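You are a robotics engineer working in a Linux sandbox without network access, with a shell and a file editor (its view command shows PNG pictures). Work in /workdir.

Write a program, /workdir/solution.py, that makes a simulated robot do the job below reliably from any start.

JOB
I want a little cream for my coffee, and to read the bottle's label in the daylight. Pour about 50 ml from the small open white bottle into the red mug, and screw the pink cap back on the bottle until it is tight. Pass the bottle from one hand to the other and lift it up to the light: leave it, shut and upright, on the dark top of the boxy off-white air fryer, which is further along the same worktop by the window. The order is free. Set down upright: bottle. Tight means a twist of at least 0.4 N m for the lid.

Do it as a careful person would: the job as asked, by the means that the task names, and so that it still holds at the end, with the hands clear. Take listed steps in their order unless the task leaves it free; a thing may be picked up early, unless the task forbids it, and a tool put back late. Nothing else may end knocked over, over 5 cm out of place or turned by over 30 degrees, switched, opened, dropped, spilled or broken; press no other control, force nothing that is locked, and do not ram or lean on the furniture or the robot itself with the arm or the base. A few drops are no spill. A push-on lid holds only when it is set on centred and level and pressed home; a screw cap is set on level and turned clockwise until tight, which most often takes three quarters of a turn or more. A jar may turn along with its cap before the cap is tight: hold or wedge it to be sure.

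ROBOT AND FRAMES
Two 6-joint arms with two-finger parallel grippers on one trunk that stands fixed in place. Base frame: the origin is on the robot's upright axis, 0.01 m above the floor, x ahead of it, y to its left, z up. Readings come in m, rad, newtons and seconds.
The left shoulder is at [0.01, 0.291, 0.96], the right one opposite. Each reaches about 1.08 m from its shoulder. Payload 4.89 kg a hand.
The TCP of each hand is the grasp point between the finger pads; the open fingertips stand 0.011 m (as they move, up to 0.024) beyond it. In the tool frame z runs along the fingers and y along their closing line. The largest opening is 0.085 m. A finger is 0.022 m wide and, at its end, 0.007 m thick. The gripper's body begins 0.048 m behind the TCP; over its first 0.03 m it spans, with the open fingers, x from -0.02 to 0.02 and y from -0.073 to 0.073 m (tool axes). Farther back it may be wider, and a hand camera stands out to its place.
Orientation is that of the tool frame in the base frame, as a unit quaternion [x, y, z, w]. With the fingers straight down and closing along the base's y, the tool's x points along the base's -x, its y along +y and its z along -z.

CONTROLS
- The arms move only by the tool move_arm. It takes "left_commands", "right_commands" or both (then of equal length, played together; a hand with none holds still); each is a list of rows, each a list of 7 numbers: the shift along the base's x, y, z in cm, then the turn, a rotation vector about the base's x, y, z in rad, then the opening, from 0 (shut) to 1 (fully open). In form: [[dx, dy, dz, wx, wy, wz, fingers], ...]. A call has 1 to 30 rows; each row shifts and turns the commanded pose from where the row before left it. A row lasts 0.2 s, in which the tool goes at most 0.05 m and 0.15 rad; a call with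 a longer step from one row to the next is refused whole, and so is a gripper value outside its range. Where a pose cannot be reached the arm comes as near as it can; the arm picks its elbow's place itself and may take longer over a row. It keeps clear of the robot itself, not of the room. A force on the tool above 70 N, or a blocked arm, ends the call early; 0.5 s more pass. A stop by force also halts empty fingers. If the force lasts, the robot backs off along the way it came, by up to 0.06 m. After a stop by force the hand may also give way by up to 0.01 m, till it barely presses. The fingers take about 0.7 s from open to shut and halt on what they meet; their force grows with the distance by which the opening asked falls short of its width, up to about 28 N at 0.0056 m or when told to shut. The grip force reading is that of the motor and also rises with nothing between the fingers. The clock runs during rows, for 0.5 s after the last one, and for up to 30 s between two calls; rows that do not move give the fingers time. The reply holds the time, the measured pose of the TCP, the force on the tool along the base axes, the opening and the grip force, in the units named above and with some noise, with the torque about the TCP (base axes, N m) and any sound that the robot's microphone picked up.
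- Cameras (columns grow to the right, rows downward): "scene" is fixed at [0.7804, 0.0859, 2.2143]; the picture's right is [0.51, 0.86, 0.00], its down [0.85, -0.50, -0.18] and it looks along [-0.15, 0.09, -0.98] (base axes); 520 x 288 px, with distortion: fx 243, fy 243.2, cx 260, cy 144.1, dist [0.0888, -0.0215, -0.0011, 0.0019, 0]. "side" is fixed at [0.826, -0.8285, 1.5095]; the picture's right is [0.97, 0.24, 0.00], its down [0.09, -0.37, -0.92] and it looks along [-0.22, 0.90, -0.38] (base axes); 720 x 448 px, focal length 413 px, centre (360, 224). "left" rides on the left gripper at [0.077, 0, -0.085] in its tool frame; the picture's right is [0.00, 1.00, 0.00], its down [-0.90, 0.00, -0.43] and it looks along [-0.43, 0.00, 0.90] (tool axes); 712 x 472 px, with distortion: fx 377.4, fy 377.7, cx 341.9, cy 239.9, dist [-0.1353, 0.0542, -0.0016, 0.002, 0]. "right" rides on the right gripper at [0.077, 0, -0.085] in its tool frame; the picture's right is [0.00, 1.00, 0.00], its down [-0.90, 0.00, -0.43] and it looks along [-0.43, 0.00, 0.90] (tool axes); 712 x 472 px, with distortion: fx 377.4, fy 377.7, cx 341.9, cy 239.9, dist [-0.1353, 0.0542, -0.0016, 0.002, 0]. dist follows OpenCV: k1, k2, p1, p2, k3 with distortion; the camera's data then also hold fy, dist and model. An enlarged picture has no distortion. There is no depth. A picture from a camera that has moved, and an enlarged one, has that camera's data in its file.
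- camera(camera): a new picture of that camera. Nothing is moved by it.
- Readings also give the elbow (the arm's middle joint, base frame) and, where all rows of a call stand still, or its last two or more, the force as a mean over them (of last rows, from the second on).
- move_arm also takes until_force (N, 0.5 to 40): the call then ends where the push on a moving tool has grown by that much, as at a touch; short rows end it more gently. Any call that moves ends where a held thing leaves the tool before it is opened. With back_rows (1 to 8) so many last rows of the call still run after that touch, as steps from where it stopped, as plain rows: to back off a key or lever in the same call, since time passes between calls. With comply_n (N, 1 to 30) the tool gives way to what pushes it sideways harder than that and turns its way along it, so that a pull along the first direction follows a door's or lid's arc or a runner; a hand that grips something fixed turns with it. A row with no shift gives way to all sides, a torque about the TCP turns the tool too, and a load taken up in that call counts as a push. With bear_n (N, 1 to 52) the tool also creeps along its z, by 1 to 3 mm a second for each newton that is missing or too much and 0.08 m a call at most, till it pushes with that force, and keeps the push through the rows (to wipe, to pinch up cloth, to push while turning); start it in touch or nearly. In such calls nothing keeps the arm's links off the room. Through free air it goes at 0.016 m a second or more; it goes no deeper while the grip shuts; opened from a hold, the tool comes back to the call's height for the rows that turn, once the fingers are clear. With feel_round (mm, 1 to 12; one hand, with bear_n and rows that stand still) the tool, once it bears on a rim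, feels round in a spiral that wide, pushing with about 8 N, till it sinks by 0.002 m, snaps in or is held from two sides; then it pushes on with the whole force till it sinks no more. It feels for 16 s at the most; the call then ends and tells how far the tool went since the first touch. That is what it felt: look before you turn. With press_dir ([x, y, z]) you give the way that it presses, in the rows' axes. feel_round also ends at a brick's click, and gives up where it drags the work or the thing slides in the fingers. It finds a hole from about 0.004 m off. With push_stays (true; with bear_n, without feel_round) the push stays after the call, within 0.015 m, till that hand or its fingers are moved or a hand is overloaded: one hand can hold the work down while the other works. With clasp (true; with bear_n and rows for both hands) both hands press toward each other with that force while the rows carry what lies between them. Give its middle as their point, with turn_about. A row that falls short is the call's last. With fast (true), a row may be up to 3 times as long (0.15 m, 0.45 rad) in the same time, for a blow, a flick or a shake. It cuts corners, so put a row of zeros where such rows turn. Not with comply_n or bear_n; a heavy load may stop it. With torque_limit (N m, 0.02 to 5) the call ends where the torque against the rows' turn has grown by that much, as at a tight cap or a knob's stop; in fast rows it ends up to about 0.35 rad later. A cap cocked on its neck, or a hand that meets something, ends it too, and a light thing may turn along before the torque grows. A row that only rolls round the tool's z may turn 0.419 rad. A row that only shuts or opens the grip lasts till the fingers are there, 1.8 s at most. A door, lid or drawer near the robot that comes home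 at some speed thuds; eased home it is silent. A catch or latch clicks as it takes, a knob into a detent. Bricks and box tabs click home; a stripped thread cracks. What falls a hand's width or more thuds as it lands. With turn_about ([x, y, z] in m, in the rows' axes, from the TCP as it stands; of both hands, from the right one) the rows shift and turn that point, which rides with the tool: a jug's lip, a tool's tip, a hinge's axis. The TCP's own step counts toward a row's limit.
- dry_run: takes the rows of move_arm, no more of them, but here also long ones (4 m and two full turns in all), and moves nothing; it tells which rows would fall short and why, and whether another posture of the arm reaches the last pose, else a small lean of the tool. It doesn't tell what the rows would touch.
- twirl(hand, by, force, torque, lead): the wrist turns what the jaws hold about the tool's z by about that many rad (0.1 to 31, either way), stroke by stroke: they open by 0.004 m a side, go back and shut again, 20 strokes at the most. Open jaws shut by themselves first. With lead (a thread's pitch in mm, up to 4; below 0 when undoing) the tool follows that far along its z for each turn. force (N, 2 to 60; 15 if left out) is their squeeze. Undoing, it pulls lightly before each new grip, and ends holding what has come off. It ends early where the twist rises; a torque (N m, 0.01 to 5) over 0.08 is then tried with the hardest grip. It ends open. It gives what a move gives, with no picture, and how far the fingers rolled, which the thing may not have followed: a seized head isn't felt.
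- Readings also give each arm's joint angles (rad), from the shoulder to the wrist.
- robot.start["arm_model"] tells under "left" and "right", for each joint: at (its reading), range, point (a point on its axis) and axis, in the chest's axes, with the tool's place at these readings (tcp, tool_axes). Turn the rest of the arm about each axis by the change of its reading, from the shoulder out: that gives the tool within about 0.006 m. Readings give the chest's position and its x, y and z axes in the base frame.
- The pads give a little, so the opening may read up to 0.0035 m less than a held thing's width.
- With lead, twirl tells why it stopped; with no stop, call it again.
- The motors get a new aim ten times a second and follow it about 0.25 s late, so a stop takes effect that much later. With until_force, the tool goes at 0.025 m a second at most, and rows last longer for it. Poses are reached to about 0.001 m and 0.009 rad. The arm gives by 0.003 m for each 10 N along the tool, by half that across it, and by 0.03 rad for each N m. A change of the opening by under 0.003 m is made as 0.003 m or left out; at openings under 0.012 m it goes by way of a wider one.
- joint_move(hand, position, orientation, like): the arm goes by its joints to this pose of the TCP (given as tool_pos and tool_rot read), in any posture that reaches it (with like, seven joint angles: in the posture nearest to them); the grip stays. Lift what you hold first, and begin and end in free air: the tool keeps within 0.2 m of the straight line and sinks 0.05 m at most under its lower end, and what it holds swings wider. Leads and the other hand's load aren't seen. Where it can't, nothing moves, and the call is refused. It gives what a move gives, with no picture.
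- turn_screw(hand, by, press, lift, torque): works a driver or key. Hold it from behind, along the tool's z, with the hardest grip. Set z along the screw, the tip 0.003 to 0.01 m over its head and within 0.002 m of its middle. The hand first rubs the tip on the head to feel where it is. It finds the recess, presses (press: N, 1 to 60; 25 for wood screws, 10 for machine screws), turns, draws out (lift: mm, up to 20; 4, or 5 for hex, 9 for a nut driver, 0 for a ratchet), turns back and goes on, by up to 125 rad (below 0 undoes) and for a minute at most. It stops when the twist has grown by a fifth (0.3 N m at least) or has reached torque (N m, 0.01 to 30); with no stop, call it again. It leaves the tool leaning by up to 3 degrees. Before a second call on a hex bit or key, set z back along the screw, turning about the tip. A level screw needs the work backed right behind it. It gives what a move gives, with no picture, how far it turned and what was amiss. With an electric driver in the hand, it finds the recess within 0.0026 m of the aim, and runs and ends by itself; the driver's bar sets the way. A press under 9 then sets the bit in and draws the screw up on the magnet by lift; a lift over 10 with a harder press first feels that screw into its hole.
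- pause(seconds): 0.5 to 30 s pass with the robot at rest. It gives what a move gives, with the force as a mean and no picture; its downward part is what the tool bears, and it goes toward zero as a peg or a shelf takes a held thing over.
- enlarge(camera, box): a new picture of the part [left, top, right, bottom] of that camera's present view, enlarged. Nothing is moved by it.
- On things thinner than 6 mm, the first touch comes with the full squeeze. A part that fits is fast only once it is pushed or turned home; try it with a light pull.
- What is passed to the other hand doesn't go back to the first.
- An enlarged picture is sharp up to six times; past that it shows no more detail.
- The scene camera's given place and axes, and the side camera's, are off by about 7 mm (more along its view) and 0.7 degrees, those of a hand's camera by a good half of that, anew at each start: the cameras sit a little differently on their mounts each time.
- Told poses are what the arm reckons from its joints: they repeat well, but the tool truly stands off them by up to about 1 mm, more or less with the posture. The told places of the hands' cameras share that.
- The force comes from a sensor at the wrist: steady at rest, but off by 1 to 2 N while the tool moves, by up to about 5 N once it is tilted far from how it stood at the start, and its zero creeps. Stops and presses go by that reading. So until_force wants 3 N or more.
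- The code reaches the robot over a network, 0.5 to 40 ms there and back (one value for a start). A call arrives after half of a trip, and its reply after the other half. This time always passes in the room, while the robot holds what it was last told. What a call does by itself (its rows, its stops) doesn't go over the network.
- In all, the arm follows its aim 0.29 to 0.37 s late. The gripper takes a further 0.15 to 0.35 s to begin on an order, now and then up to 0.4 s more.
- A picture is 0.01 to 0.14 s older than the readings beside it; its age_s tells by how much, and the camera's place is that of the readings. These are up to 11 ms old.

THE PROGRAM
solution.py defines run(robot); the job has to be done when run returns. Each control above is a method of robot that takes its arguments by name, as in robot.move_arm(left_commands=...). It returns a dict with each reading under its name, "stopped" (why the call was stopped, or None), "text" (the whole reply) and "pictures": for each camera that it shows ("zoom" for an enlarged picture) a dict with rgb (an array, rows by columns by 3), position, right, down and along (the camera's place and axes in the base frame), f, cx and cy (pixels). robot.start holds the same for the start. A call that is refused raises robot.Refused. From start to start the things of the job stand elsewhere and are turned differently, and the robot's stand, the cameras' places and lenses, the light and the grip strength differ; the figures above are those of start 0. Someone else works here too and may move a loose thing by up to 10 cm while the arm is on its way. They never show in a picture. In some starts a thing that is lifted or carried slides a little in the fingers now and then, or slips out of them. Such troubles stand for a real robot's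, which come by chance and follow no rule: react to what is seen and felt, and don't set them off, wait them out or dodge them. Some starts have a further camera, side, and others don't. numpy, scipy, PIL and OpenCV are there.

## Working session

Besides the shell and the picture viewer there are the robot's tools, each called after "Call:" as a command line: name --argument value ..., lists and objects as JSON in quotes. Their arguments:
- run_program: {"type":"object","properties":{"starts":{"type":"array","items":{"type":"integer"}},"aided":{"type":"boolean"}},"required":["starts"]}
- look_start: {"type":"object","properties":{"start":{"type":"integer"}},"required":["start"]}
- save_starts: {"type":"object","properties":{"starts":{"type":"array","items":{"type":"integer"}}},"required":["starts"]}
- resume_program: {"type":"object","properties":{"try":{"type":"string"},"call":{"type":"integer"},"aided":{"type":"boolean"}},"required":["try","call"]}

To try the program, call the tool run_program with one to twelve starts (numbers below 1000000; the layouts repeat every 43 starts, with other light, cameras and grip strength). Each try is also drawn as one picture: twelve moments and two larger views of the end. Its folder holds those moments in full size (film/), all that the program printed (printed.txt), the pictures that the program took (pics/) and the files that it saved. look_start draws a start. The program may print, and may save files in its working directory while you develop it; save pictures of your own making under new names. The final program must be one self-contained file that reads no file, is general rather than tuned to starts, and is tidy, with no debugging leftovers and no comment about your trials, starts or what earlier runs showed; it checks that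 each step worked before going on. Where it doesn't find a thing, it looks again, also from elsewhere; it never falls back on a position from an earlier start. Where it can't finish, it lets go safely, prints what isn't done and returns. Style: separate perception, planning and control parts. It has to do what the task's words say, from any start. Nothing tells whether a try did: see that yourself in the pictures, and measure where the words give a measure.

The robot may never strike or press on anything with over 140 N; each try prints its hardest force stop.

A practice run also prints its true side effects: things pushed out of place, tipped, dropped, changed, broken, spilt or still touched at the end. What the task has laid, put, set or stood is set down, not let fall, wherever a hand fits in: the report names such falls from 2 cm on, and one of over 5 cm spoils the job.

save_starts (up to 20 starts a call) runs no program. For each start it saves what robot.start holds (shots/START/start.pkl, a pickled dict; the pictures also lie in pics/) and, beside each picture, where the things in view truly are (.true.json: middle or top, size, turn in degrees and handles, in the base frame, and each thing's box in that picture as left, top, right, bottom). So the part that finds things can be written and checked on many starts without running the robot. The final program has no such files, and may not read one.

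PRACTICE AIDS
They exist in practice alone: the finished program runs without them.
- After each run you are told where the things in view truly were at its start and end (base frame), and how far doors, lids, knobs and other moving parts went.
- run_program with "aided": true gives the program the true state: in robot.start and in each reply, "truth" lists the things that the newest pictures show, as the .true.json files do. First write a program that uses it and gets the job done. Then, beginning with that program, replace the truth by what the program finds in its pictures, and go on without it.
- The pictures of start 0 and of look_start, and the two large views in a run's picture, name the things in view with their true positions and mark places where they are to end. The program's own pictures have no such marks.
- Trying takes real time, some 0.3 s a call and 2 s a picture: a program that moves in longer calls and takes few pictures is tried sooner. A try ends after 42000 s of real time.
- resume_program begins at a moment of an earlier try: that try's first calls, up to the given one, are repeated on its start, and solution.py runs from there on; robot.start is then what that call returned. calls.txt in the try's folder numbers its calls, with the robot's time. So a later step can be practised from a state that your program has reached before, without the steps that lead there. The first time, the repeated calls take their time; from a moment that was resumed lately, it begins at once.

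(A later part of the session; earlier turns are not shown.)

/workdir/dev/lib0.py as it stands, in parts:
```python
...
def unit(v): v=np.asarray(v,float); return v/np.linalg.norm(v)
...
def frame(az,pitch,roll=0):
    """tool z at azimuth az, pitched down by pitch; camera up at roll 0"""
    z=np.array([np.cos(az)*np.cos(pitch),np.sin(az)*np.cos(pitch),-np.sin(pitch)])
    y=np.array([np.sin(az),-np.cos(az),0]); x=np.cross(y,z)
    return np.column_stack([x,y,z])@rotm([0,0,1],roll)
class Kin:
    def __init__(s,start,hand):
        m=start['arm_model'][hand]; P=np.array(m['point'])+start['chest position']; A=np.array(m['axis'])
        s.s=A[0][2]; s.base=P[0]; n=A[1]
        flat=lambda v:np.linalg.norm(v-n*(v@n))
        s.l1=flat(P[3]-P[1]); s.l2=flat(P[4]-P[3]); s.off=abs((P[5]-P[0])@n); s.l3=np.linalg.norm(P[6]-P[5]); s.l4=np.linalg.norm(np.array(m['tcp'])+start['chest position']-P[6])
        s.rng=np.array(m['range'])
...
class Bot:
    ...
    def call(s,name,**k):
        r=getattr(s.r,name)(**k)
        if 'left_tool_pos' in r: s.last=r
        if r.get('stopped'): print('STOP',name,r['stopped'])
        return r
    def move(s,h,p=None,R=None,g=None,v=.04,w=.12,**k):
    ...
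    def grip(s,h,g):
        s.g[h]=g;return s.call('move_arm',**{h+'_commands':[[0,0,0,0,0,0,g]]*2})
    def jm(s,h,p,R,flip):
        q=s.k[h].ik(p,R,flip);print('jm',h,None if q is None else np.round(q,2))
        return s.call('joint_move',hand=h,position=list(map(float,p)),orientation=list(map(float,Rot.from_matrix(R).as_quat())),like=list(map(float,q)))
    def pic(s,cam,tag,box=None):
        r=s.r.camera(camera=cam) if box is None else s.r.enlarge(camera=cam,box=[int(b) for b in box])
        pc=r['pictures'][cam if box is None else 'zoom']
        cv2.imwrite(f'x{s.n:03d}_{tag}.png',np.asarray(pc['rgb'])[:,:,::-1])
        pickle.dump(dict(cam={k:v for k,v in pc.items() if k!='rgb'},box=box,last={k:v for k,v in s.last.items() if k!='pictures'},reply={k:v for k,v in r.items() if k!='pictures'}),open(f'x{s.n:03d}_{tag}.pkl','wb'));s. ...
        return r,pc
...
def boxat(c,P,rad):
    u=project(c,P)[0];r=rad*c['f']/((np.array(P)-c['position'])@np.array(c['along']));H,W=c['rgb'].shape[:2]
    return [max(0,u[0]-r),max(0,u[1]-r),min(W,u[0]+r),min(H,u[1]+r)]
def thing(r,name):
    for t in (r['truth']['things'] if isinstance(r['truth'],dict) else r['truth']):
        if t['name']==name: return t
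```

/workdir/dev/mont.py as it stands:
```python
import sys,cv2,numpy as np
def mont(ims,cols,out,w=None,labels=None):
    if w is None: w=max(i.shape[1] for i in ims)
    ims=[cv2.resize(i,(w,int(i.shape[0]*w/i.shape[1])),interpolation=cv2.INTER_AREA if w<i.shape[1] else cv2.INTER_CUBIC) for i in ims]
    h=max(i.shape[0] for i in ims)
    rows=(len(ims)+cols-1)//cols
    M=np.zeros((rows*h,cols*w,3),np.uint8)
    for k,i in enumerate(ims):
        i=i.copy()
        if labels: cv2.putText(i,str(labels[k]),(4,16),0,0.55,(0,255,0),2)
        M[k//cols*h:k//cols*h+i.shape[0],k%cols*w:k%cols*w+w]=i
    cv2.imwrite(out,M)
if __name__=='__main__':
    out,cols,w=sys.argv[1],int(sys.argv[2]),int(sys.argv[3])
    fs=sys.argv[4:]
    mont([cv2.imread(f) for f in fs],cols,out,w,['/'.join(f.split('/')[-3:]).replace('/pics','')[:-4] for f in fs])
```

View /tmp/a.png

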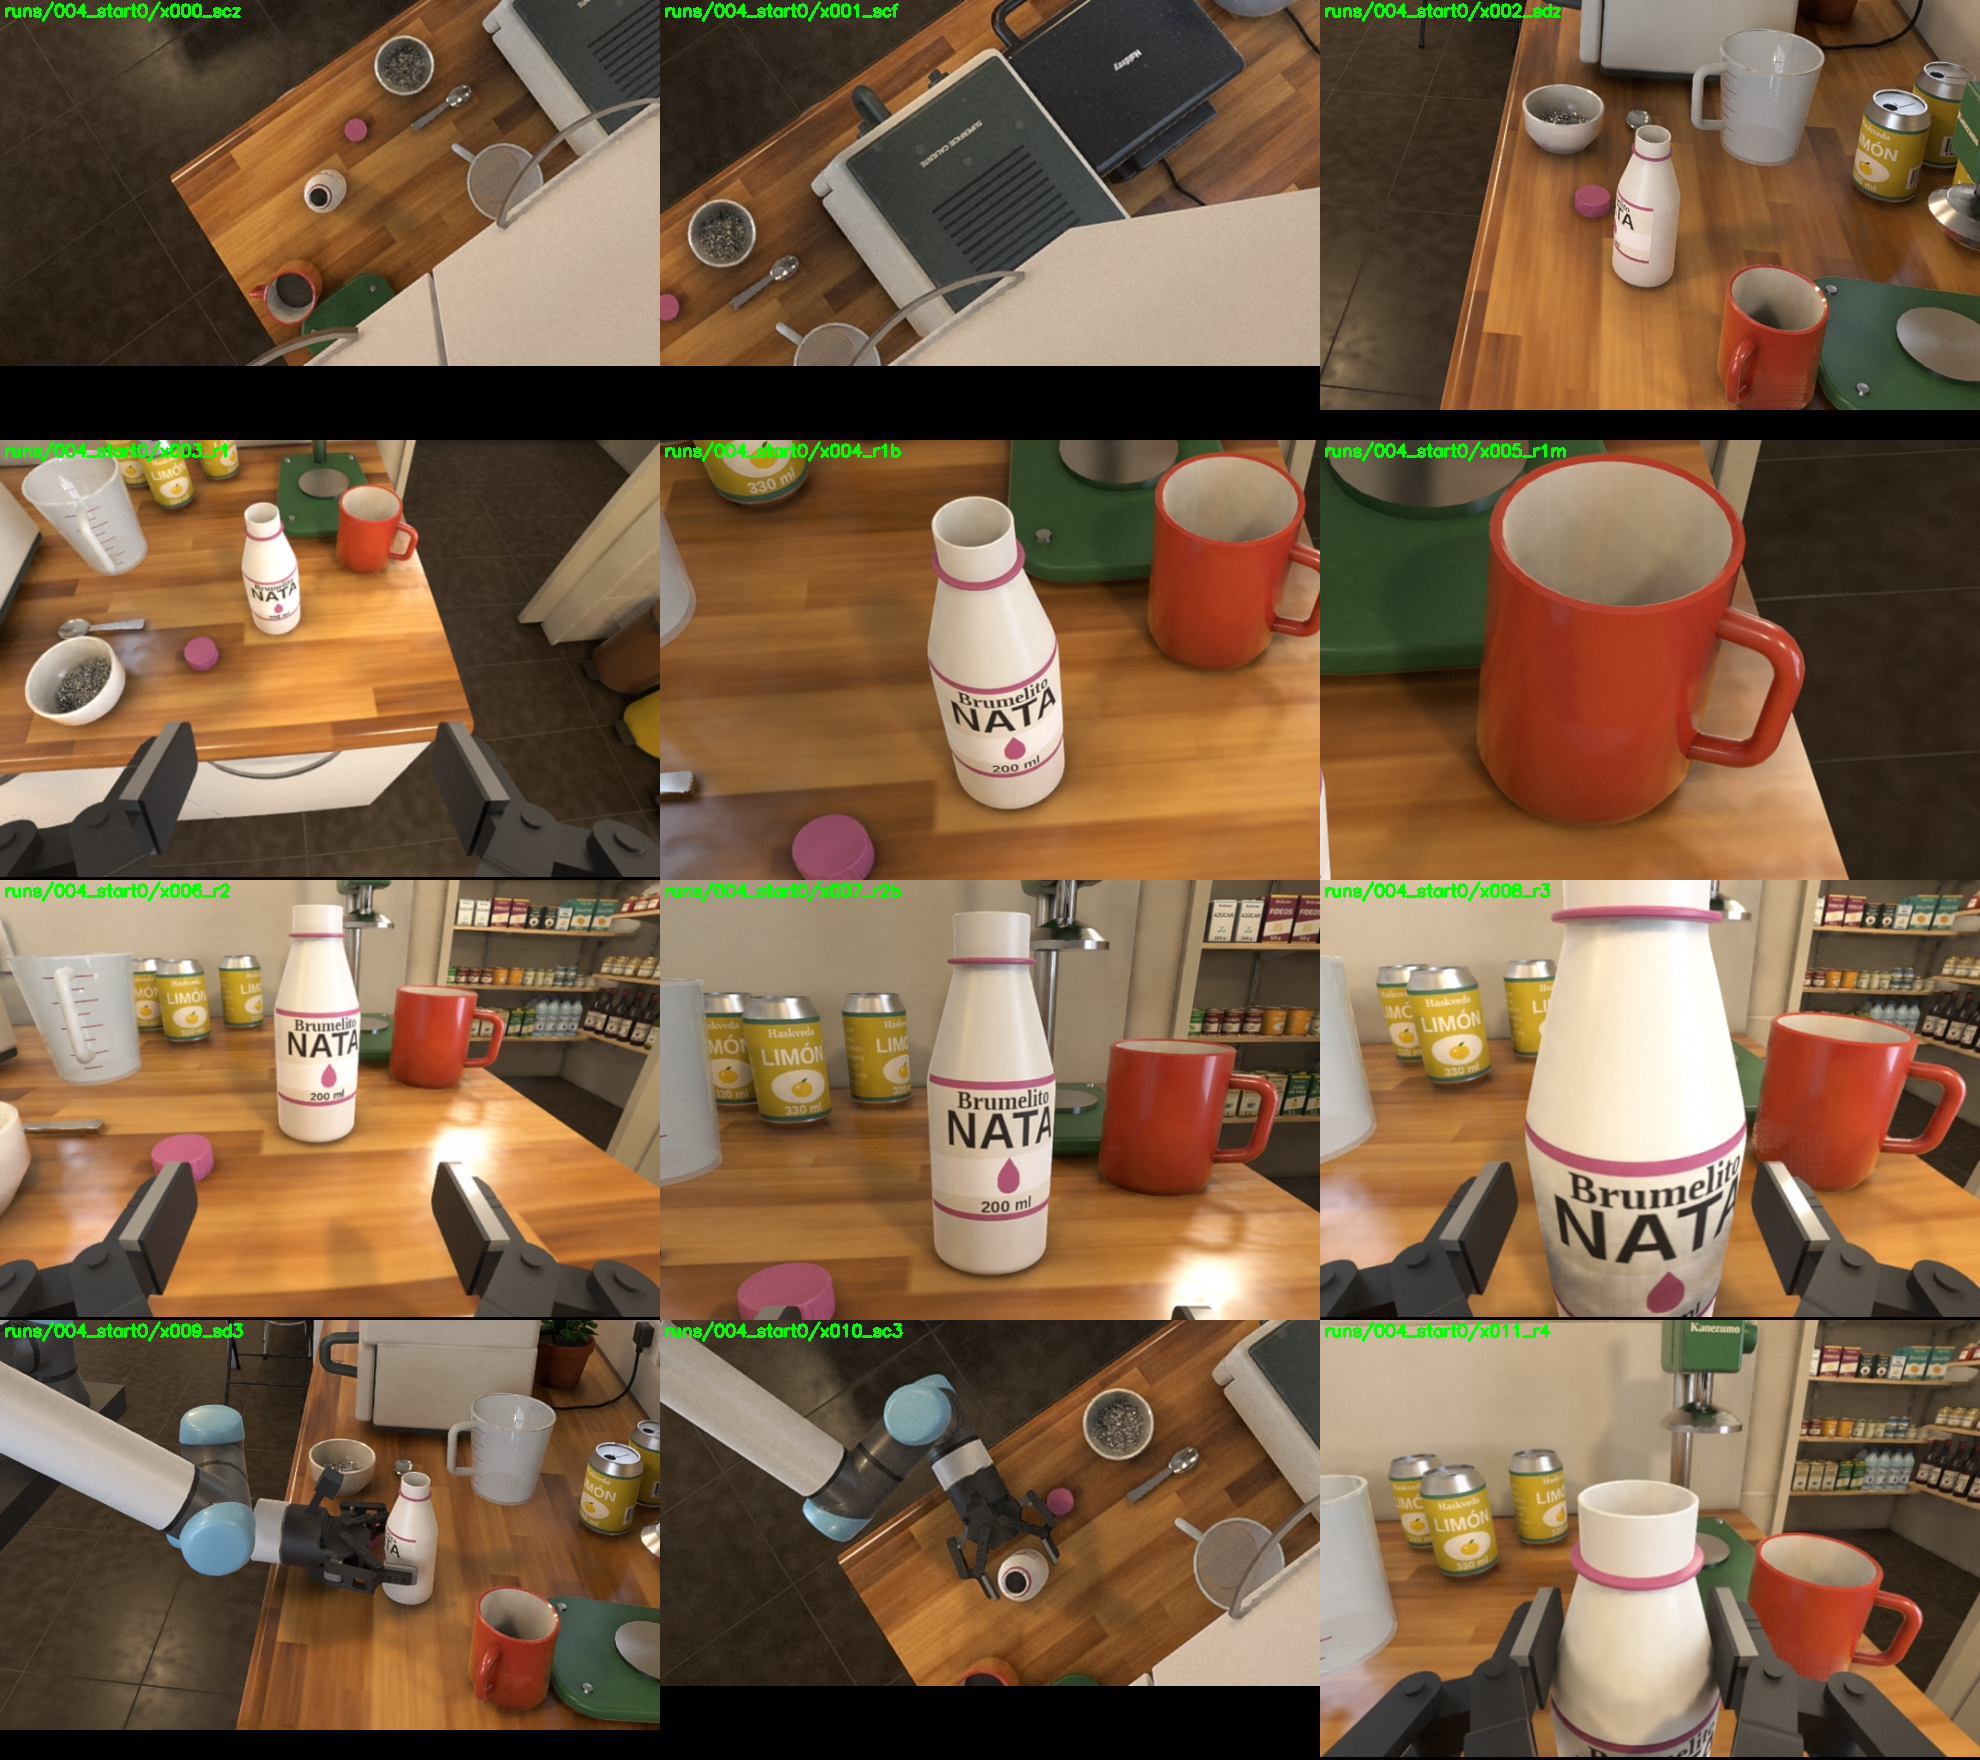

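```bash
cd /workdir; python3 - <<'E'
s=open('dev/lib0.py').read()
s=s.replace("s.l3=np.linalg.norm(P[6]-P[5]); s.l4=np.linalg.norm(np.array(m['tcp'])+start['chest position']-P[6])","s.l3=abs((P[6]-P[5])@A[5]); s.l4=abs((np.array(m['tcp'])+start['chest position']-P[5])@A[6])")
open('dev/lib0.py','w').write(s)
E
cat > dev/e2.py <<'E'
def run(robot):
    b=Bot(robot);S=robot.start
    B=np.array(thing(S,'cream bottle')['centre'])
    tz=thing(S,'cream bottle')['foot_top_z'][0]
    def log(tag,r):
        t=thing(r,'cream bottle');p=r['right_tool_pos']
        print(tag,r['time_s'],p,'gap',r['right_finger_gap'],r['right_grip_force'],'F',r.get('right_mean force',r['right_force']),'rel',np.round(np.array(t['centre'])-p,3),t['tilt'],[ (k,r[k]) for k in r if 'sound' in k or 'heard' in k])
    r=b.jm('right',[B[0]-.25,B[1]-.05,tz+.25],frame(0,.6),-1)
    r,pc=b.pic('right','r1');print([(t['name'],t['centre']) for t in r['truth']])
    B=np.array(thing(r,'cream bottle')['centre'])
    R=frame(0,0)
    r=b.move('right',[B[0]-.16,B[1],tz+.07],R);log('pre',r)
    B=np.array(thing(r,'cream bottle')['centre'])
    r=b.move('right',[B[0]-.10,B[1],tz+.06],R);log('pre',r)
    r=b.move('right',[B[0],B[1],tz+.06],R,v=.02);log('at',r)
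    for i in range(3): log('p',b.call('pause',seconds=4))
    log('grip',b.grip('right',0))
    for i in range(1,9):
        log('lift',b.move('right',[B[0],B[1],tz+.06+.015*i],R,v=.005))
    for i in range(6): log('p',b.call('pause',seconds=4))
    for i in range(3): log('p',b.call('pause',seconds=15))
    log('back',b.move('right',[B[0]-.1,B[1],tz+.2],R,v=.02))
    log('up',b.move('right',[B[0]-.1,B[1],tz+.35],R,v=.02))
    log('back',b.move('right',[B[0],B[1],tz+.15],R,v=.02))
    log('down',b.move('right',[B[0],B[1],tz+.05],R,v=.01,until_force=4))
    b.grip('right',1)
    b.move('right',[B[0]-.16,B[1],tz+.1],R)
E
cat dev/lib0.py dev/e2.py > solution.py
```

```text
(no output)
```

Call:
run_program --starts '[0,10,18]' --aided true

```text
start 0: the program ran to its end; ended at 125 s after 32 calls; force stops 0; side effects: none; picture: runs/005_start0/film.png
truly, at the start (base frame, m): cream bottle middle [0.825, -0.091, 0.969], turned -74.0 degrees; red mug middle [0.928, -0.225, 0.936], turned -30.0 degrees; air fryer middle [0.843, 0.415, 1.04], turned -85.0 degrees
truly, at the end (base frame, m): cream bottle middle [0.827, -0.091, 0.969], turned -75.0 degrees; red mug middle [0.928, -0.225, 0.936], turned -30.0 degrees; air fryer middle [0.843, 0.415, 1.04], turned -85.0 degrees; lid middle [0.765, -0.003, 0.898], turned 5.0 degrees; sugar bowl middle [0.714, 0.122, 0.915], turned 5.0 degrees; sugar spoon middle [0.807, 0.142, 0.894], turned 5.0 degrees; measuring jug middle [0.933, 0.156, 0.955], turned -155.0 degrees; can crusher ram middle [1.09, -0.155, 1.099], slid to 0.0 (shut 0.0, open 0.1)
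truly, parts that move: can crusher ram slides from 0 (shut) to 100 (open) mm: 0 at the start, 0 to 0 on the way, 0 at the end; can crusher lever turns from 0 (shut) to 125 (open) degrees: 0 at the start, 0 to 0 on the way, 0 at the end; air fryer timer dial turns from 0 (shut) to 270 (open) degrees: 0 at the start, 0 to 0 on the way, 0 at the end
     0.019] 0 []
p 23.2 [0.8249, -0.0907, 0.9502] gap 0.0853 0.0 F [1.41, 3.41, -1.41] rel [ 0.    -0.     0.019] 0 []
grip 25.6 [0.8249, -0.0908, 0.9502] gap 0.0575 28.1 F [1.38, 3.29, -1.35] rel [ 0.    -0.     0.019] 0 []
lift 26.8 [0.8259, -0.0915, 0.9646] gap 0.0575 27.5 F [1.7, 3.2, -3.8] rel [0.    0.001 0.019] 0 []
lift 28.3 [0.825, -0.0912, 0.9796] gap 0.0575 27.3 F [1.7, 3.2, -3.7] rel [0.001 0.    0.019] 0 []
lift 29.8 [0.8244, -0.0905, 0.9953] gap 0.0575 27.4 F [1.8, 2.8, -4.1] rel [0.001 0.001 0.02 ] 1 []
lift 31.1 [0.8253, -0.0911, 1.0098] gap 0.0575 27.9 F [1.4, 3.2, -3.9] rel [0.001 0.    0.019] 1 []
lift 32.6 [0.8248, -0.0909, 1.0249] gap 0.0575 27.5 F [2.1, 3.3, -4.2] rel [ 0.    -0.     0.019] 0 []
lift 34.0 [0.8249, -0.0907, 1.0402] gap 0.0575 27.8 F [1.7, 3.2, -4.0] rel [0.001 0.001 0.019] 0 []
lift 35.3 [0.825, -0.0911, 1.0544] gap 0.0572 27.8 F [1.5, 3.5, -4.4] rel [0.001 0.    0.02 ] 0 []
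lift 36.8 [0.8253, -0.091, 1.0703] gap 0.0572 28.1 F [1.9, 3.2, -4.2] rel [0.001 0.    0.02 ] 0 []
p 41.3 [0.8252, -0.091, 1.0703] gap 0.0572 27.4 F [1.94, 3.19, -4.19] rel [0.001 0.    0.02 ] 0 []
p 45.8 [0.8252, -0.091, 1.0703] gap 0.0572 27.9 F [1.94, 3.16, -4.17] rel [0.001 0.    0.02 ] 0 []
p 50.4 [0.8252, -0.091, 1.0703] gap 0.0572 27.4 F [1.95, 3.14, -4.2] rel [0.001 0.    0.02 ] 0 []
p 54.9 [0.8252, -0.091, 1.0703] gap 0.0572 27.8 F [1.97, 3.18, -4.2] rel [0.001 0.    0.02 ] 0 []
p 59.4 [0.8252, -0.091, 1.0703] gap 0.0572 27.5 F [1.94, 3.2, -4.23] rel [0.001 0.    0.02 ] 0 []
p 63.9 [0.8252, -0.091, 1.0703] gap 0.0572 27.8 F [1.96, 3.22, -4.24] rel [0.001 0.    0.02 ] 0 []
p 79.4 [0.8252, -0.091, 1.0703] gap 0.0572 28.0 F [1.96, 3.28, -4.23] rel [0.001 0.    0.02 ] 0 []
p 94.9 [0.8252, -0.091, 1.0703] gap 0.0572 28.2 F [1.95, 3.3, -4.25] rel [0.001 0.    0.02 ] 0 []
p 110.4 [0.8252, -0.091, 1.0703] gap 0.0572 26.9 F [1.96, 3.29, -4.28] rel [0.001 0.    0.02 ] 0 []
back 112.3 [0.7247, -0.0913, 1.0904] gap 0.0572 27.8 F [2.1, 3.2, -3.8] rel [0.    0.    0.019] 0 []
up 114.6 [0.7245, -0.0912, 1.2401] gap 0.0572 27.7 F [1.9, 3.6, -3.8] rel [-0.001  0.     0.015] 3 []
back 117.7 [0.8256, -0.091, 1.0395] gap 0.0572 27.2 F [1.6, 3.4, -4.0] rel [-0.001  0.     0.014] 2 []
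STOP move_arm stopped in row 10 (right hand): the force on the tool changed by as much as was asked; the commanded pose now lies on the row's line, as far along as the tool got
down 122.0 [0.8252, -0.0908, 0.9553] gap 0.0572 28.0 F [2.0, 3.7, -0.7] rel [-0.001 -0.     0.015] 2 []

start 10: the program ran to its end; ended at 124 s after 32 calls; force stops 0; side effects: none; picture: runs/005_start10/film.png
truly, at the start (base frame, m): cream bottle middle [0.9, -0.172, 0.982], turned 41.0 degrees; red mug middle [0.9, -0.356, 0.95], turned -77.0 degrees; air fryer middle [0.931, 0.255, 1.054], turned -94.0 degrees
truly, at the end (base frame, m): cream bottle middle [0.901, -0.171, 0.983], turned 46.0 degrees; red mug middle [0.9, -0.356, 0.95], turned -77.0 degrees; air fryer middle [0.931, 0.255, 1.054], turned -94.0 degrees; lid middle [0.806, -0.136, 0.912], turned 19.0 degrees; sugar bowl middle [0.757, -0.014, 0.929], turned -4.0 degrees; sugar spoon middle [0.853, -0.01, 0.908], turned -4.0 degrees; measuring jug middle [0.979, -0.016, 0.969], turned -164.0 degrees; empty can middle [1.118, -0.093, 0.961], turned -64.0 degrees; can crusher ram middle [1.086, -0.347, 1.112], slid to 0.0 (shut 0.0, open 0.1); air fryer timer dial middle [0.78, 0.207, 1.14], turned to 0.0 degrees (shut 0.0, open 270.0); air fryer basket middle [0.844, 0.261, 0.99], slid to 0.0 (shut 0.0, open 0.195)
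truly, parts that move: air fryer timer dial turns from 0 (shut) to 270 (open) degrees: 0 at the start, 0 to 0 on the way, 0 at the end; can crusher ram slides from 0 (shut) to 100 (open) mm: 0 at the start, 0 to 0 on the way, 0 at the end; air fryer basket slides from 0 (shut) to 195 (open) mm: 0 at the start, 0 to 0 on the way, 0 at the end; small yellow food box lid turns from 0 (shut) to 115 (open) degrees: -0 at the start, -0 to -0 on the way, -0 at the end; can crusher lever turns from 0 (shut) to 125 (open) degrees: 0 at the start, 0 to 0 on the way, 0 at the end
0.9631] gap 0.0853 0.0 F [-0.73, -0.5, 0.23] rel [-0.    -0.     0.019] 0 []
grip 25.1 [0.9005, -0.1719, 0.9631] gap 0.058 41.3 F [-0.33, -0.24, 0.9] rel [-0.   -0.    0.02] 0 []
lift 26.4 [0.9005, -0.1717, 0.9777] gap 0.058 41.6 F [-0.2, -0.6, -2.6] rel [-0.    -0.     0.019] 0 []
lift 27.8 [0.8996, -0.1725, 0.9934] gap 0.058 41.3 F [0.0, -0.7, -3.3] rel [-0.001 -0.001  0.02 ] 0 []
lift 29.0 [0.9001, -0.1716, 1.0077] gap 0.058 41.6 F [-0.1, -0.8, -3.1] rel [-0.    -0.     0.019] 0 []
lift 30.5 [0.9001, -0.1715, 1.0231] gap 0.058 41.6 F [-0.8, 0.2, -3.2] rel [-0.    -0.     0.019] 0 []
lift 31.7 [0.8999, -0.1729, 1.0383] gap 0.058 41.5 F [-0.6, -0.3, -2.3] rel [ 0.   -0.    0.02] 0 []
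lift 33.0 [0.8995, -0.1714, 1.0528] gap 0.058 41.1 F [0.1, -0.9, -2.6] rel [-0.    -0.001  0.019] 0 []
lift 34.4 [0.9005, -0.1717, 1.0678] gap 0.058 41.9 F [-0.1, 0.1, -2.9] rel [-0.    -0.     0.019] 0 []
lift 35.9 [0.9002, -0.1728, 1.0832] gap 0.058 41.5 F [0.3, -0.4, -2.7] rel [-0.   -0.    0.02] 0 []
p 40.4 [0.9002, -0.1727, 1.0831] gap 0.058 41.0 F [0.18, -0.34, -2.54] rel [-0.   -0.    0.02] 0 []
p 44.9 [0.9002, -0.1727, 1.0831] gap 0.058 40.6 F [0.17, -0.33, -2.55] rel [-0.   -0.    0.02] 0 []
p 49.4 [0.9002, -0.1728, 1.0831] gap 0.058 41.4 F [0.16, -0.32, -2.58] rel [-0.   -0.    0.02] 0 []
p 53.9 [0.9002, -0.1728, 1.0831] gap 0.058 41.6 F [0.15, -0.32, -2.59] rel [-0.    -0.     0.019] 0 []
p 58.4 [0.9002, -0.1728, 1.0831] gap 0.058 41.3 F [0.12, -0.36, -2.6] rel [-0.   -0.    0.02] 0 []
p 62.9 [0.9002, -0.1727, 1.0831] gap 0.058 41.7 F [0.13, -0.35, -2.62] rel [-0.   -0.    0.02] 0 []
p 78.5 [0.9002, -0.1727, 1.0831] gap 0.058 41.3 F [0.1, -0.34, -2.6] rel [-0.    -0.     0.019] 0 []
p 94.0 [0.9002, -0.1728, 1.0831] gap 0.058 41.6 F [0.08, -0.35, -2.59] rel [-0.    -0.     0.019] 0 []
p 109.5 [0.9002, -0.1728, 1.0831] gap 0.058 41.5 F [0.08, -0.39, -2.57] rel [-0.    -0.     0.019] 0 []
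back 111.5 [0.7996, -0.1723, 1.1031] gap 0.058 41.6 F [-0.3, -0.5, -2.2] rel [-0.001  0.     0.019] 0 []
up 113.7 [0.8008, -0.1719, 1.2527] gap 0.058 41.5 F [-0.9, -0.5, -2.8] rel [ 0.    -0.     0.019] 0 []
back 116.8 [0.8999, -0.1719, 1.0538] gap 0.058 41.2 F [0.4, -0.5, -2.4] rel [-0.001 -0.     0.019] 0 []
STOP move_arm stopped in row 10 (right hand): the force on the tool changed by as much as was asked; the commanded pose now lies on the row's line, as far along as the tool got
down 121.0 [0.9004, -0.172, 0.9714] gap 0.058 41.0 F [-0.1, -0.5, -2.8] rel [-0.    0.    0.02] 0 []

start 18: the program ran to its end; ended at 124 s after 32 calls; force stops 0; side effects: none; picture: runs/005_start18/film.png
truly, at the start (base frame, m): cream bottle middle [0.9, -0.098, 0.978], turned 175.0 degrees; red mug middle [0.894, -0.278, 0.945], turned 147.0 degrees; air fryer middle [0.895, 0.323, 1.049], turned -91.0 degrees
truly, at the end (base frame, m): cream bottle middle [0.899, -0.099, 0.978], turned 168.0 degrees; red mug middle [0.894, -0.278, 0.945], turned 147.0 degrees; air fryer middle [0.895, 0.323, 1.049], turned -91.0 degrees; lid middle [0.835, -0.085, 0.907], turned 0.0 degrees; sugar bowl middle [0.738, 0.045, 0.925], turned -1.0 degrees; sugar spoon middle [0.833, 0.055, 0.903], turned -1.0 degrees; measuring jug middle [0.959, 0.056, 0.965], turned -161.0 degrees; empty can middle [1.102, -0.014, 0.957], turned -61.0 degrees; air fryer timer dial middle [0.747, 0.267, 1.135], turned to 0.0 degrees (shut 0.0, open 270.0); can crusher ram middle [1.085, -0.269, 1.108], slid to 0.0 (shut 0.0, open 0.1); air fryer basket middle [0.809, 0.324, 0.986], slid to 0.0 (shut 0.0, open 0.195); empty can middle [1.176, -0.09, 0.957], turned -31.0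 degrees
truly, parts that move: air fryer timer dial turns from 0 (shut) to 270 (open) degrees: 0 at the start, 0 to 0 on the way, 0 at the end; can crusher ram slides from 0 (shut) to 100 (open) mm: 0 at the start, 0 to 0 on the way, 0 at the end; air fryer basket slides from 0 (shut) to 195 (open) mm: 0 at the start, 0 to 0 on the way, 0 at the end; can crusher lever turns from 0 (shut) to 125 (open) degrees: 0 at the start, 0 to 0 on the way, 0 at the end
.0 F [-1.06, -2.37, -2.08] rel [0.    0.    0.019] 0 []
grip 25.3 [0.8997, -0.0983, 0.9587] gap 0.0587 31.6 F [-0.87, -1.78, -1.95] rel [0.    0.    0.019] 0 []
lift 26.7 [0.9008, -0.0979, 0.9741] gap 0.0587 31.4 F [-0.9, -2.8, -2.3] rel [ 0.    -0.     0.006] 0 []
lift 28.0 [0.8997, -0.0977, 0.9885] gap 0.0587 30.7 F [-0.8, -1.8, -4.7] rel [-0.001 -0.     0.005] 0 []
lift 29.4 [0.8997, -0.0978, 1.0046] gap 0.0587 31.1 F [-1.2, -2.7, -4.3] rel [ 0.    -0.     0.005] 0 []
lift 30.7 [0.9001, -0.0987, 1.0188] gap 0.0587 31.3 F [-0.4, -1.8, -4.3] rel [-0.    -0.     0.006] 1 []
lift 32.1 [0.8999, -0.098, 1.0343] gap 0.0587 31.8 F [-1.4, -1.9, -4.5] rel [0.    0.    0.006] 0 []
lift 33.4 [0.9001, -0.0979, 1.0485] gap 0.0587 31.4 F [-1.4, -2.0, -4.7] rel [-0.    -0.     0.006] 1 []
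lift 34.9 [0.9004, -0.098, 1.0643] gap 0.0587 31.2 F [-1.1, -1.9, -4.8] rel [-0.     0.     0.006] 0 []
lift 36.1 [0.8999, -0.0981, 1.0794] gap 0.0587 31.2 F [-0.4, -2.9, -5.1] rel [0.    0.    0.006] 1 []
p 40.6 [0.8998, -0.0981, 1.0792] gap 0.0587 31.2 F [-0.44, -2.54, -5.0] rel [0.    0.    0.006] 1 []
p 45.1 [0.8998, -0.0981, 1.0792] gap 0.0587 31.3 F [-0.4, -2.54, -5.04] rel [0.    0.    0.006] 1 []
p 49.6 [0.8998, -0.0981, 1.0792] gap 0.0587 30.9 F [-0.41, -2.54, -5.05] rel [0.    0.    0.006] 1 []
p 54.1 [0.8998, -0.0981, 1.0792] gap 0.0587 31.2 F [-0.42, -2.51, -5.04] rel [0.    0.    0.006] 1 []
p 58.6 [0.8998, -0.0981, 1.0792] gap 0.0587 31.3 F [-0.39, -2.52, -5.02] rel [0.    0.    0.006] 1 []
p 63.1 [0.8998, -0.0981, 1.0793] gap 0.0587 31.0 F [-0.36, -2.54, -4.99] rel [0.    0.    0.006] 1 []
p 78.6 [0.8998, -0.0981, 1.0792] gap 0.0587 31.1 F [-0.31, -2.56, -4.98] rel [0.    0.    0.006] 1 []
p 94.1 [0.8998, -0.0981, 1.0792] gap 0.0587 31.3 F [-0.23, -2.5, -5.0] rel [0.    0.    0.006] 1 []
p 109.7 [0.8998, -0.0981, 1.0792] gap 0.0587 31.5 F [-0.26, -2.48, -5.01] rel [0.    0.    0.006] 1 []
back 111.5 [0.8001, -0.0975, 1.0987] gap 0.0587 31.5 F [-0.7, -2.4, -4.3] rel [-0.    -0.001  0.006] 0 []
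up 113.8 [0.8004, -0.0984, 1.2496] gap 0.0587 31.5 F [-0.9, -2.1, -4.4] rel [-0.    -0.001  0.005] 0 []
back 116.8 [0.9, -0.0983, 1.0486] gap 0.0587 31.1 F [-0.8, -2.0, -4.6] rel [0.    0.    0.005] 0 []
STOP move_arm stopped in row 9 (right hand): the force on the tool changed by as much as was asked; the commanded pose now lies on the row's line, as far along as the tool got
down 120.8 [0.9003, -0.0987, 0.9728] gap 0.0581 28.7 F [-0.5, -2.4, -2.1] rel [-0.    -0.     0.005] 0 []
```

```bash
cd /workdir; cat > dev/e3.py <<'E'
import builtins
_f=None
def log(*a):
    with open('log.txt','a') as f: builtins.print(*a,file=f)
print=log
def aim(pos,target,az=None):
    d=unit(np.array(target)-pos);R=frame(np.arctan2(d[1],d[0]),-np.arcsin(d[2])-0.2)
    return np.array(pos)-R@[.077,0,-.085],R
def run(robot):
    b=Bot(robot);S=robot.start
    sc=S['pictures']['scene'];sd=S['pictures']['side']
    B=np.array(thing(S,'cream bottle')['centre']);M=np.array(thing(S,'red mug')['centre'])
    tz=thing(S,'cream bottle')['foot_top_z'][0]
    def lg(tag,r):
        t=thing(r,'cream bottle');p=r['right_tool_pos']
        print(tag,r['time_s'],p,'gap',r['right_finger_gap'],'F',r.get('right_mean force',r['right_force']),r['right_torque'],t and t['tilt'],[l for l in r['text'].split('\n') if not l.startswith(('left','right','chest','time'))])
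    r=b.jm('right',[B[0]-.25,B[1]-.05,tz+.25],frame(0,.6),-1)
    p,R=aim([.80,-.2,tz+.3],[.9,-.26,tz]);b.move('right',p,R);r,pc=b.pic('right','top0');b.pic('right','top0b',boxat(pc,B+[0,0,.07],.03))
    r=b.move('right',[B[0]-.25,B[1]-.05,tz+.25],frame(0,.6))
    p,R=aim([.74,0.08,tz+.42],M+[0,0,.05]);b.jm('left',p,R,-1)
    R=frame(0,0)
    r=b.move('right',[B[0]-.16,B[1],tz+.07],R)
    r=b.move('right',[B[0],B[1],tz+.06],R,v=.02)
    lg('grip',b.grip('right',0))
    lg('lift',b.move('right',[B[0],B[1],tz+.1],R,v=.005))
    lipT=np.array([.098,.014,0])
    def pose(deg):
        a=np.radians(deg);R=frame(0,0,a)
        low=.158*np.cos(a)+.016*np.sin(a)
        lip=np.array([M[0],M[1]+.016+max(0,55-deg)*.0012,tz+max(low+.02,.118)])
        return lip-R@lipT,R
    for deg in (20,40,50):
        lg(deg,b.move('right',*pose(deg),v=.01,w=.05))
    r,lc=b.pic('left','l')
    for deg in range(52,84,2):
        lg(deg,b.move('right',*pose(deg),v=.01,w=.03))
        b.pic('side',f's{deg}',boxat(sd,M+[0,0,.03],.06))
        lg('  p',b.call('pause',seconds=2));lg('  p',b.call('pause',seconds=2))
        r,_=b.pic('scene',f'c{deg}',boxat(sc,M,.06))
    print(r['truth'])
    for deg in (50,20):
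        lg(deg,b.move('right',*pose(deg),v=.01,w=.05))
    lg('lift',b.move('right',[B[0],B[1],tz+.1],R,v=.005))
    lg('  p',b.call('pause',seconds=2))
    b.pic('scene',f'cend',boxat(sc,M,.06))
    lg('down',b.move('right',[B[0],B[1],tz+.05],R,v=.01,until_force=6))
    b.grip('right',1)
    b.move('right',[B[0]-.16,B[1],tz+.1],R)
    r=b.move('right',[B[0]-.25,B[1]-.05,tz+.25],frame(0,.6))
    p,R=aim([.80,-.33,tz+.3],M);b.move('right',p,R);r,pc=b.pic('right','top1');b.pic('right','top1m',boxat(pc,M,.07))
E
cat dev/lib0.py dev/e3.py > solution.py
```

```text
(no output)
```

Call:
run_program --starts '[10]' --aided true

```text
start 10: the program crashed; ended at 8 s after 5 calls; force stops 0; side effects: none; picture: runs/006_start10/film.png
truly, at the start (base frame, m): cream bottle middle [0.9, -0.172, 0.982], turned 41.0 degrees; red mug middle [0.9, -0.356, 0.95], turned -77.0 degrees; air fryer middle [0.931, 0.255, 1.054], turned -94.0 degrees
truly, at the end (base frame, m): cream bottle middle [0.9, -0.172, 0.982], turned 41.0 degrees; red mug middle [0.9, -0.356, 0.95], turned -77.0 degrees; air fryer middle [0.931, 0.255, 1.054], turned -94.0 degrees; lid middle [0.789, -0.147, 0.912], turned -4.0 degrees; sugar bowl middle [0.757, -0.014, 0.929], turned -4.0 degrees; sugar spoon middle [0.853, -0.01, 0.908], turned -4.0 degrees; measuring jug middle [0.979, -0.016, 0.969], turned -164.0 degrees; air fryer timer dial middle [0.78, 0.207, 1.14], turned to 0.0 degrees (shut 0.0, open 270.0)
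truly, parts that move: air fryer timer dial turns from 0 (shut) to 270 (open) degrees: 0 at the start, 0 to 0 on the way, 0 at the end; can crusher ram slides from 0 (shut) to 100 (open) mm: 0 at the start, 0 to 0 on the way, 0 at the end
Traceback (most recent call last):
  File "solution.py", line 97, in run
    p,R=aim([.74,0.08,tz+.42],M+[0,0,.05]);b.jm('left',p,R,-1)
                                           ~~~~^^^^^^^^^^^^^^^
  File "solution.py", line 59, in jm
    return s.call('joint_move',hand=h,position=list(map(float,p)),orientation=list(map(float,Rot.from_matrix(R).as_quat())),like=list(map(float,q)))
                                                                                                                                      ~~~^^^^^^^^^
TypeError: 'NoneType' object is not iterable
```

```bash
cd /workdir; python3 - <<'E'
s=open('dev/e3.py').read()
s=s.replace("p,R=aim([.74,0.08,tz+.42],M+[0,0,.05]);b.jm('left',p,R,-1)","p,R=aim([.62,0.16,tz+.36],M+[0,0,.05]);b.jm('left',p,R,-1)")
s=s.replace("aim([.80,-.2,tz+.3],[.9,-.26,tz])","aim([.74,-.22,tz+.3],[.9,-.26,tz])").replace("aim([.80,-.33,tz+.3],M)","aim([.80,-.35,tz+.23],M)")
open('dev/e3.py','w').write(s)
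E
cat dev/lib0.py dev/e3.py > solution.py; cat runs/006_start10/log.txt
```

```text
jm right [ 0.16  0.19  0.    1.39 -0.59 -1.7   0.09]
jm left None
```

Call:
run_program --starts '[10]' --aided true

```text
start 10: the program ran to its end; ended at 146 s after 106 calls; force stops 0; side effects: none; picture: runs/007_start10/film.png
truly, at the start (base frame, m): cream bottle middle [0.9, -0.172, 0.982], turned 41.0 degrees; red mug middle [0.9, -0.356, 0.95], turned -77.0 degrees; air fryer middle [0.931, 0.255, 1.054], turned -94.0 degrees
truly, at the end (base frame, m): cream bottle middle [0.901, -0.173, 0.983], turned 41.0 degrees; red mug middle [0.9, -0.356, 0.95], turned -77.0 degrees; air fryer middle [0.931, 0.255, 1.054], turned -94.0 degrees; air fryer timer dial middle [0.78, 0.207, 1.14], turned to 0.0 degrees (shut 0.0, open 270.0); lid middle [0.805, -0.137, 0.912], turned 17.0 degrees; air fryer temperature dial middle [0.788, 0.323, 1.14], turned to 0.0 degrees (shut 0.0, open 270.0); sugar bowl middle [0.757, -0.014, 0.929], turned -4.0 degrees; can crusher ram middle [1.086, -0.347, 1.112], slid to 0.0 (shut 0.0, open 0.1); air fryer basket middle [0.844, 0.261, 0.99], slid to 0.0 (shut 0.0, open 0.195); sugar spoon middle [0.853, -0.01, 0.908], turned -4.0 degrees; measuring jug middle [0.979, -0.016, 0.969], turned -164.0 degrees; empty can middle [1.118, -0.093, 0.961], turned -64.0 degrees; empty can middle [1.188, -0.173, 0.961], turned -34.0 degrees
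truly, parts that move: air fryer timer dial turns from 0 (shut) to 270 (open) degrees: 0 at the start, 0 to 0 on the way, 0 at the end; can crusher ram slides from 0 (shut) to 100 (open) mm: 0 at the start, 0 to 0 on the way, 0 at the end; air fryer temperature dial turns from 0 (shut) to 270 (open) degrees: 0 at the start, 0 to 0 on the way, 0 at the end; air fryer basket slides from 0 (shut) to 195 (open) mm: 0 at the start, 0 to 0 on the way, 0 at the end; can crusher lever turns from 0 (shut) to 125 (open) degrees: 0 at the start, 0 to 0 on the way, 0 at the end
```

```bash
cd /workdir; cut -c1-420 runs/007_start10/log.txt | sed 's/\[0\.[0-9]*, -0\.[0-9]*, [01]\.[0-9]*\] gap//'; python3 dev/mont.py /tmp/a.png 6 330 runs/007_start10/x0*_s[678]*.png runs/007_start10/x0*_c[678]*.png  runs/007_start10/x0*_{top0b,l,cend,top1,top1m}.png
```

```text
jm right [ 0.16  0.19  0.    1.39 -0.59 -1.7   0.09]
jm left [-0.05  0.31  0.    1.4  -0.34 -0.5  -0.43]
grip 17.2  0.058 F [-0.54, -0.75, -0.21] [-0.03, -0.08, 0.13] 0 []
lift 19.6  0.058 F [-0.6, -0.5, -3.2] [-0.06, -0.13, 0.08] 0 []
20 22.1  0.058 F [0.1, 0.1, -1.8] [-0.05, 0.07, -0.02] 19 []
40 24.3  0.058 F [-0.2, -0.5, -2.0] [-0.05, 0.03, 0.07] 40 []
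50 25.8  0.058 F [-0.8, -0.9, -1.1] [-0.06, 0.16, 0.15] 50 []
52 26.9  0.058 F [-0.7, 0.0, -2.0] [-0.06, 0.06, 0.02] 52 []
  p 29.4  0.058 F [-0.62, 0.05, -1.86] [-0.07, 0.05, -0.01] 52 []
  p 31.9  0.058 F [-0.64, 0.07, -1.87] [-0.06, 0.06, 0.0] 52 []
54 33.0  0.058 F [0.2, -0.8, -2.0] [-0.06, 0.05, 0.14] 54 []
  p 35.5  0.058 F [0.06, -0.68, -2.15] [-0.06, 0.02, 0.13] 54 []
  p 38.0  0.058 F [0.06, -0.68, -2.14] [-0.06, 0.0, 0.15] 54 []
56 39.1  0.058 F [0.0, -0.2, -2.3] [-0.06, 0.01, 0.05] 56 []
  p 41.7  0.058 F [-0.03, -0.12, -2.15] [-0.06, 0.03, 0.04] 56 []
  p 44.2  0.058 F [0.0, -0.11, -2.16] [-0.07, 0.01, 0.06] 56 []
58 45.2  0.058 F [0.3, -0.8, -1.9] [-0.07, 0.08, 0.13] 58 []
  p 47.8  0.058 F [0.2, -0.68, -1.83] [-0.07, 0.1, 0.09] 58 []
  p 50.3  0.058 F [0.21, -0.68, -1.84] [-0.07, 0.11, 0.1] 58 []
60 51.4  0.058 F [-0.9, -0.2, -1.8] [-0.07, 0.09, 0.03] 60 []
  p 53.9  0.058 F [-0.69, -0.42, -1.73] [-0.07, 0.11, 0.06] 60 []
  p 56.4  0.058 F [-0.71, -0.45, -1.73] [-0.07, 0.1, 0.05] 60 []
62 57.5  0.058 F [-0.2, -1.0, -2.5] [-0.06, -0.03, 0.14] 62 []
  p 60.0  0.058 F [-0.19, -0.94, -2.46] [-0.06, 0.0, 0.13] 62 []
  p 62.6  0.058 F [-0.17, -0.92, -2.48] [-0.05, -0.02, 0.14] 62 []
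64 63.6  0.058 F [0.4, -0.4, -2.4] [-0.04, 0.01, 0.08] 64 []
  p 66.2  0.058 F [0.29, -0.32, -2.47] [-0.04, -0.01, 0.06] 64 []
  p 68.7  0.058 F [0.27, -0.31, -2.46] [-0.04, -0.01, 0.08] 64 []
66 69.8  0.058 F [0.1, -0.8, -2.4] [-0.04, -0.01, 0.13] 66 []
  p 72.3  0.058 F [-0.13, -0.8, -2.39] [-0.05, -0.02, 0.11] 66 []
  p 74.8  0.058 F [-0.11, -0.81, -2.39] [-0.04, -0.03, 0.14] 66 []
68 75.9  0.058 F [-0.3, -0.5, -2.6] [-0.04, -0.04, 0.08] 68 []
  p 78.4  0.058 F [-0.25, -0.4, -2.33] [-0.05, 0.02, 0.08] 68 []
  p 81.0  0.058 F [-0.27, -0.38, -2.34] [-0.04, -0.01, 0.07] 68 []
70 82.0  0.058 F [0.6, 0.1, -2.4] [-0.04, 0.01, -0.03] 70 []
  p 84.6  0.058 F [0.5, 0.07, -2.25] [-0.05, 0.02, -0.02] 70 []
  p 87.1  0.058 F [0.5, 0.06, -2.24] [-0.05, 0.01, -0.03] 70 []
72 88.2  0.058 F [-0.2, -0.5, -2.7] [-0.04, -0.05, 0.08] 72 []
  p 90.7  0.058 F [-0.22, -0.42, -2.73] [-0.03, -0.08, 0.06] 72 []
  p 93.2  0.058 F [-0.21, -0.4, -2.71] [-0.04, -0.05, 0.06] 72 []
74 94.3  0.058 F [-0.3, -0.5, -2.7] [-0.06, -0.04, 0.07] 74 []
  p 96.8  0.058 F [-0.37, -0.37, -2.69] [-0.04, -0.01, 0.06] 74 []
  p 99.3  0.058 F [-0.38, -0.37, -2.69] [-0.05, -0.02, 0.07] 74 []
76 100.4  0.058 F [-0.7, -0.2, -2.7] [-0.04, -0.03, 0.02] 76 []
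  p 103.0  0.058 F [-0.7, -0.31, -2.72] [-0.05, -0.05, 0.02] 76 []
  p 105.5  0.058 F [-0.69, -0.3, -2.73] [-0.05, -0.06, 0.03] 76 []
78 106.5  0.058 F [-0.4, -0.5, -2.6] [-0.02, -0.05, 0.08] 78 []
  p 109.1  0.058 F [-0.35, -0.47, -2.63] [-0.03, -0.02, 0.06] 78 []
  p 111.6  0.058 F [-0.34, -0.48, -2.62] [-0.03, -0.04, 0.08] 78 []
80 112.7  0.058 F [-0.2, -1.0, -2.7] [-0.04, -0.03, 0.15] 80 []
  p 115.2  0.058 F [-0.1, -1.11, -2.51] [-0.03, -0.04, 0.14] 80 []
  p 117.7  0.058 F [-0.1, -1.09, -2.44] [-0.03, -0.03, 0.14] 80 []
82 118.8  0.058 F [0.0, 0.2, -2.8] [-0.03, -0.09, -0.02] 82 []
  p 121.3  0.058 F [-0.05, 0.31, -2.77] [-0.03, -0.06, -0.03] 82 []
  p 123.8  0.058 F [-0.05, 0.34, -2.69] [-0.03, -0.1, -0.01] 82 []
[{'name': 'cream bottle', 'centre': [0.9, -0.261, 1.024], 'size': [0.06, 0.06, 0.158], 'yaw': 7.0, 'tilt': 82, 'foot_top_z': [0.971, 1.077]}, {'name': 'red mug', 'centre': [0.9, -0.356, 0.95], 'size': [0.08, 0.112, 0.092], 'yaw': -77.0, 'tilt': 0, 'foot_top_z': [0.904, 0.996], 'handles': [[0.851, -0.367, 0.952]]}, {'name': 'air fryer', 'centre': [0.931, 0.255, 1.054], 'size': [0.26, 0.28, 0.3], 'yaw': -94.0, 'tilt': 
50 126.9  0.058 F [0.2, 0.2, -1.2] [-0.06, 0.11, -0.03] 50 []
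20 129.8  0.058 F [-0.5, -1.3, -1.3] [-0.04, 0.09, 0.17] 20 []
lift 133.6  0.058 F [-0.1, -1.2, -2.5] [-0.04, -0.08, 0.17] 0 []
  p 136.1  0.058 F [0.06, -1.13, -2.15] [-0.04, -0.02, 0.18] 0 []
STOP move_arm stopped in row 6 (right hand): the force on the tool changed by as much as was asked; the commanded pose now lies on the row's line, as far along as the tool got
down 138.8  0.058 F [0.4, -0.3, 0.3] [0.01, -0.11, 0.11] 0 ["stopped in row 6 (right hand): the force on the tool changed by as much as was asked; the commanded pose now lies on the row's line, as far along as the tool got"]
```

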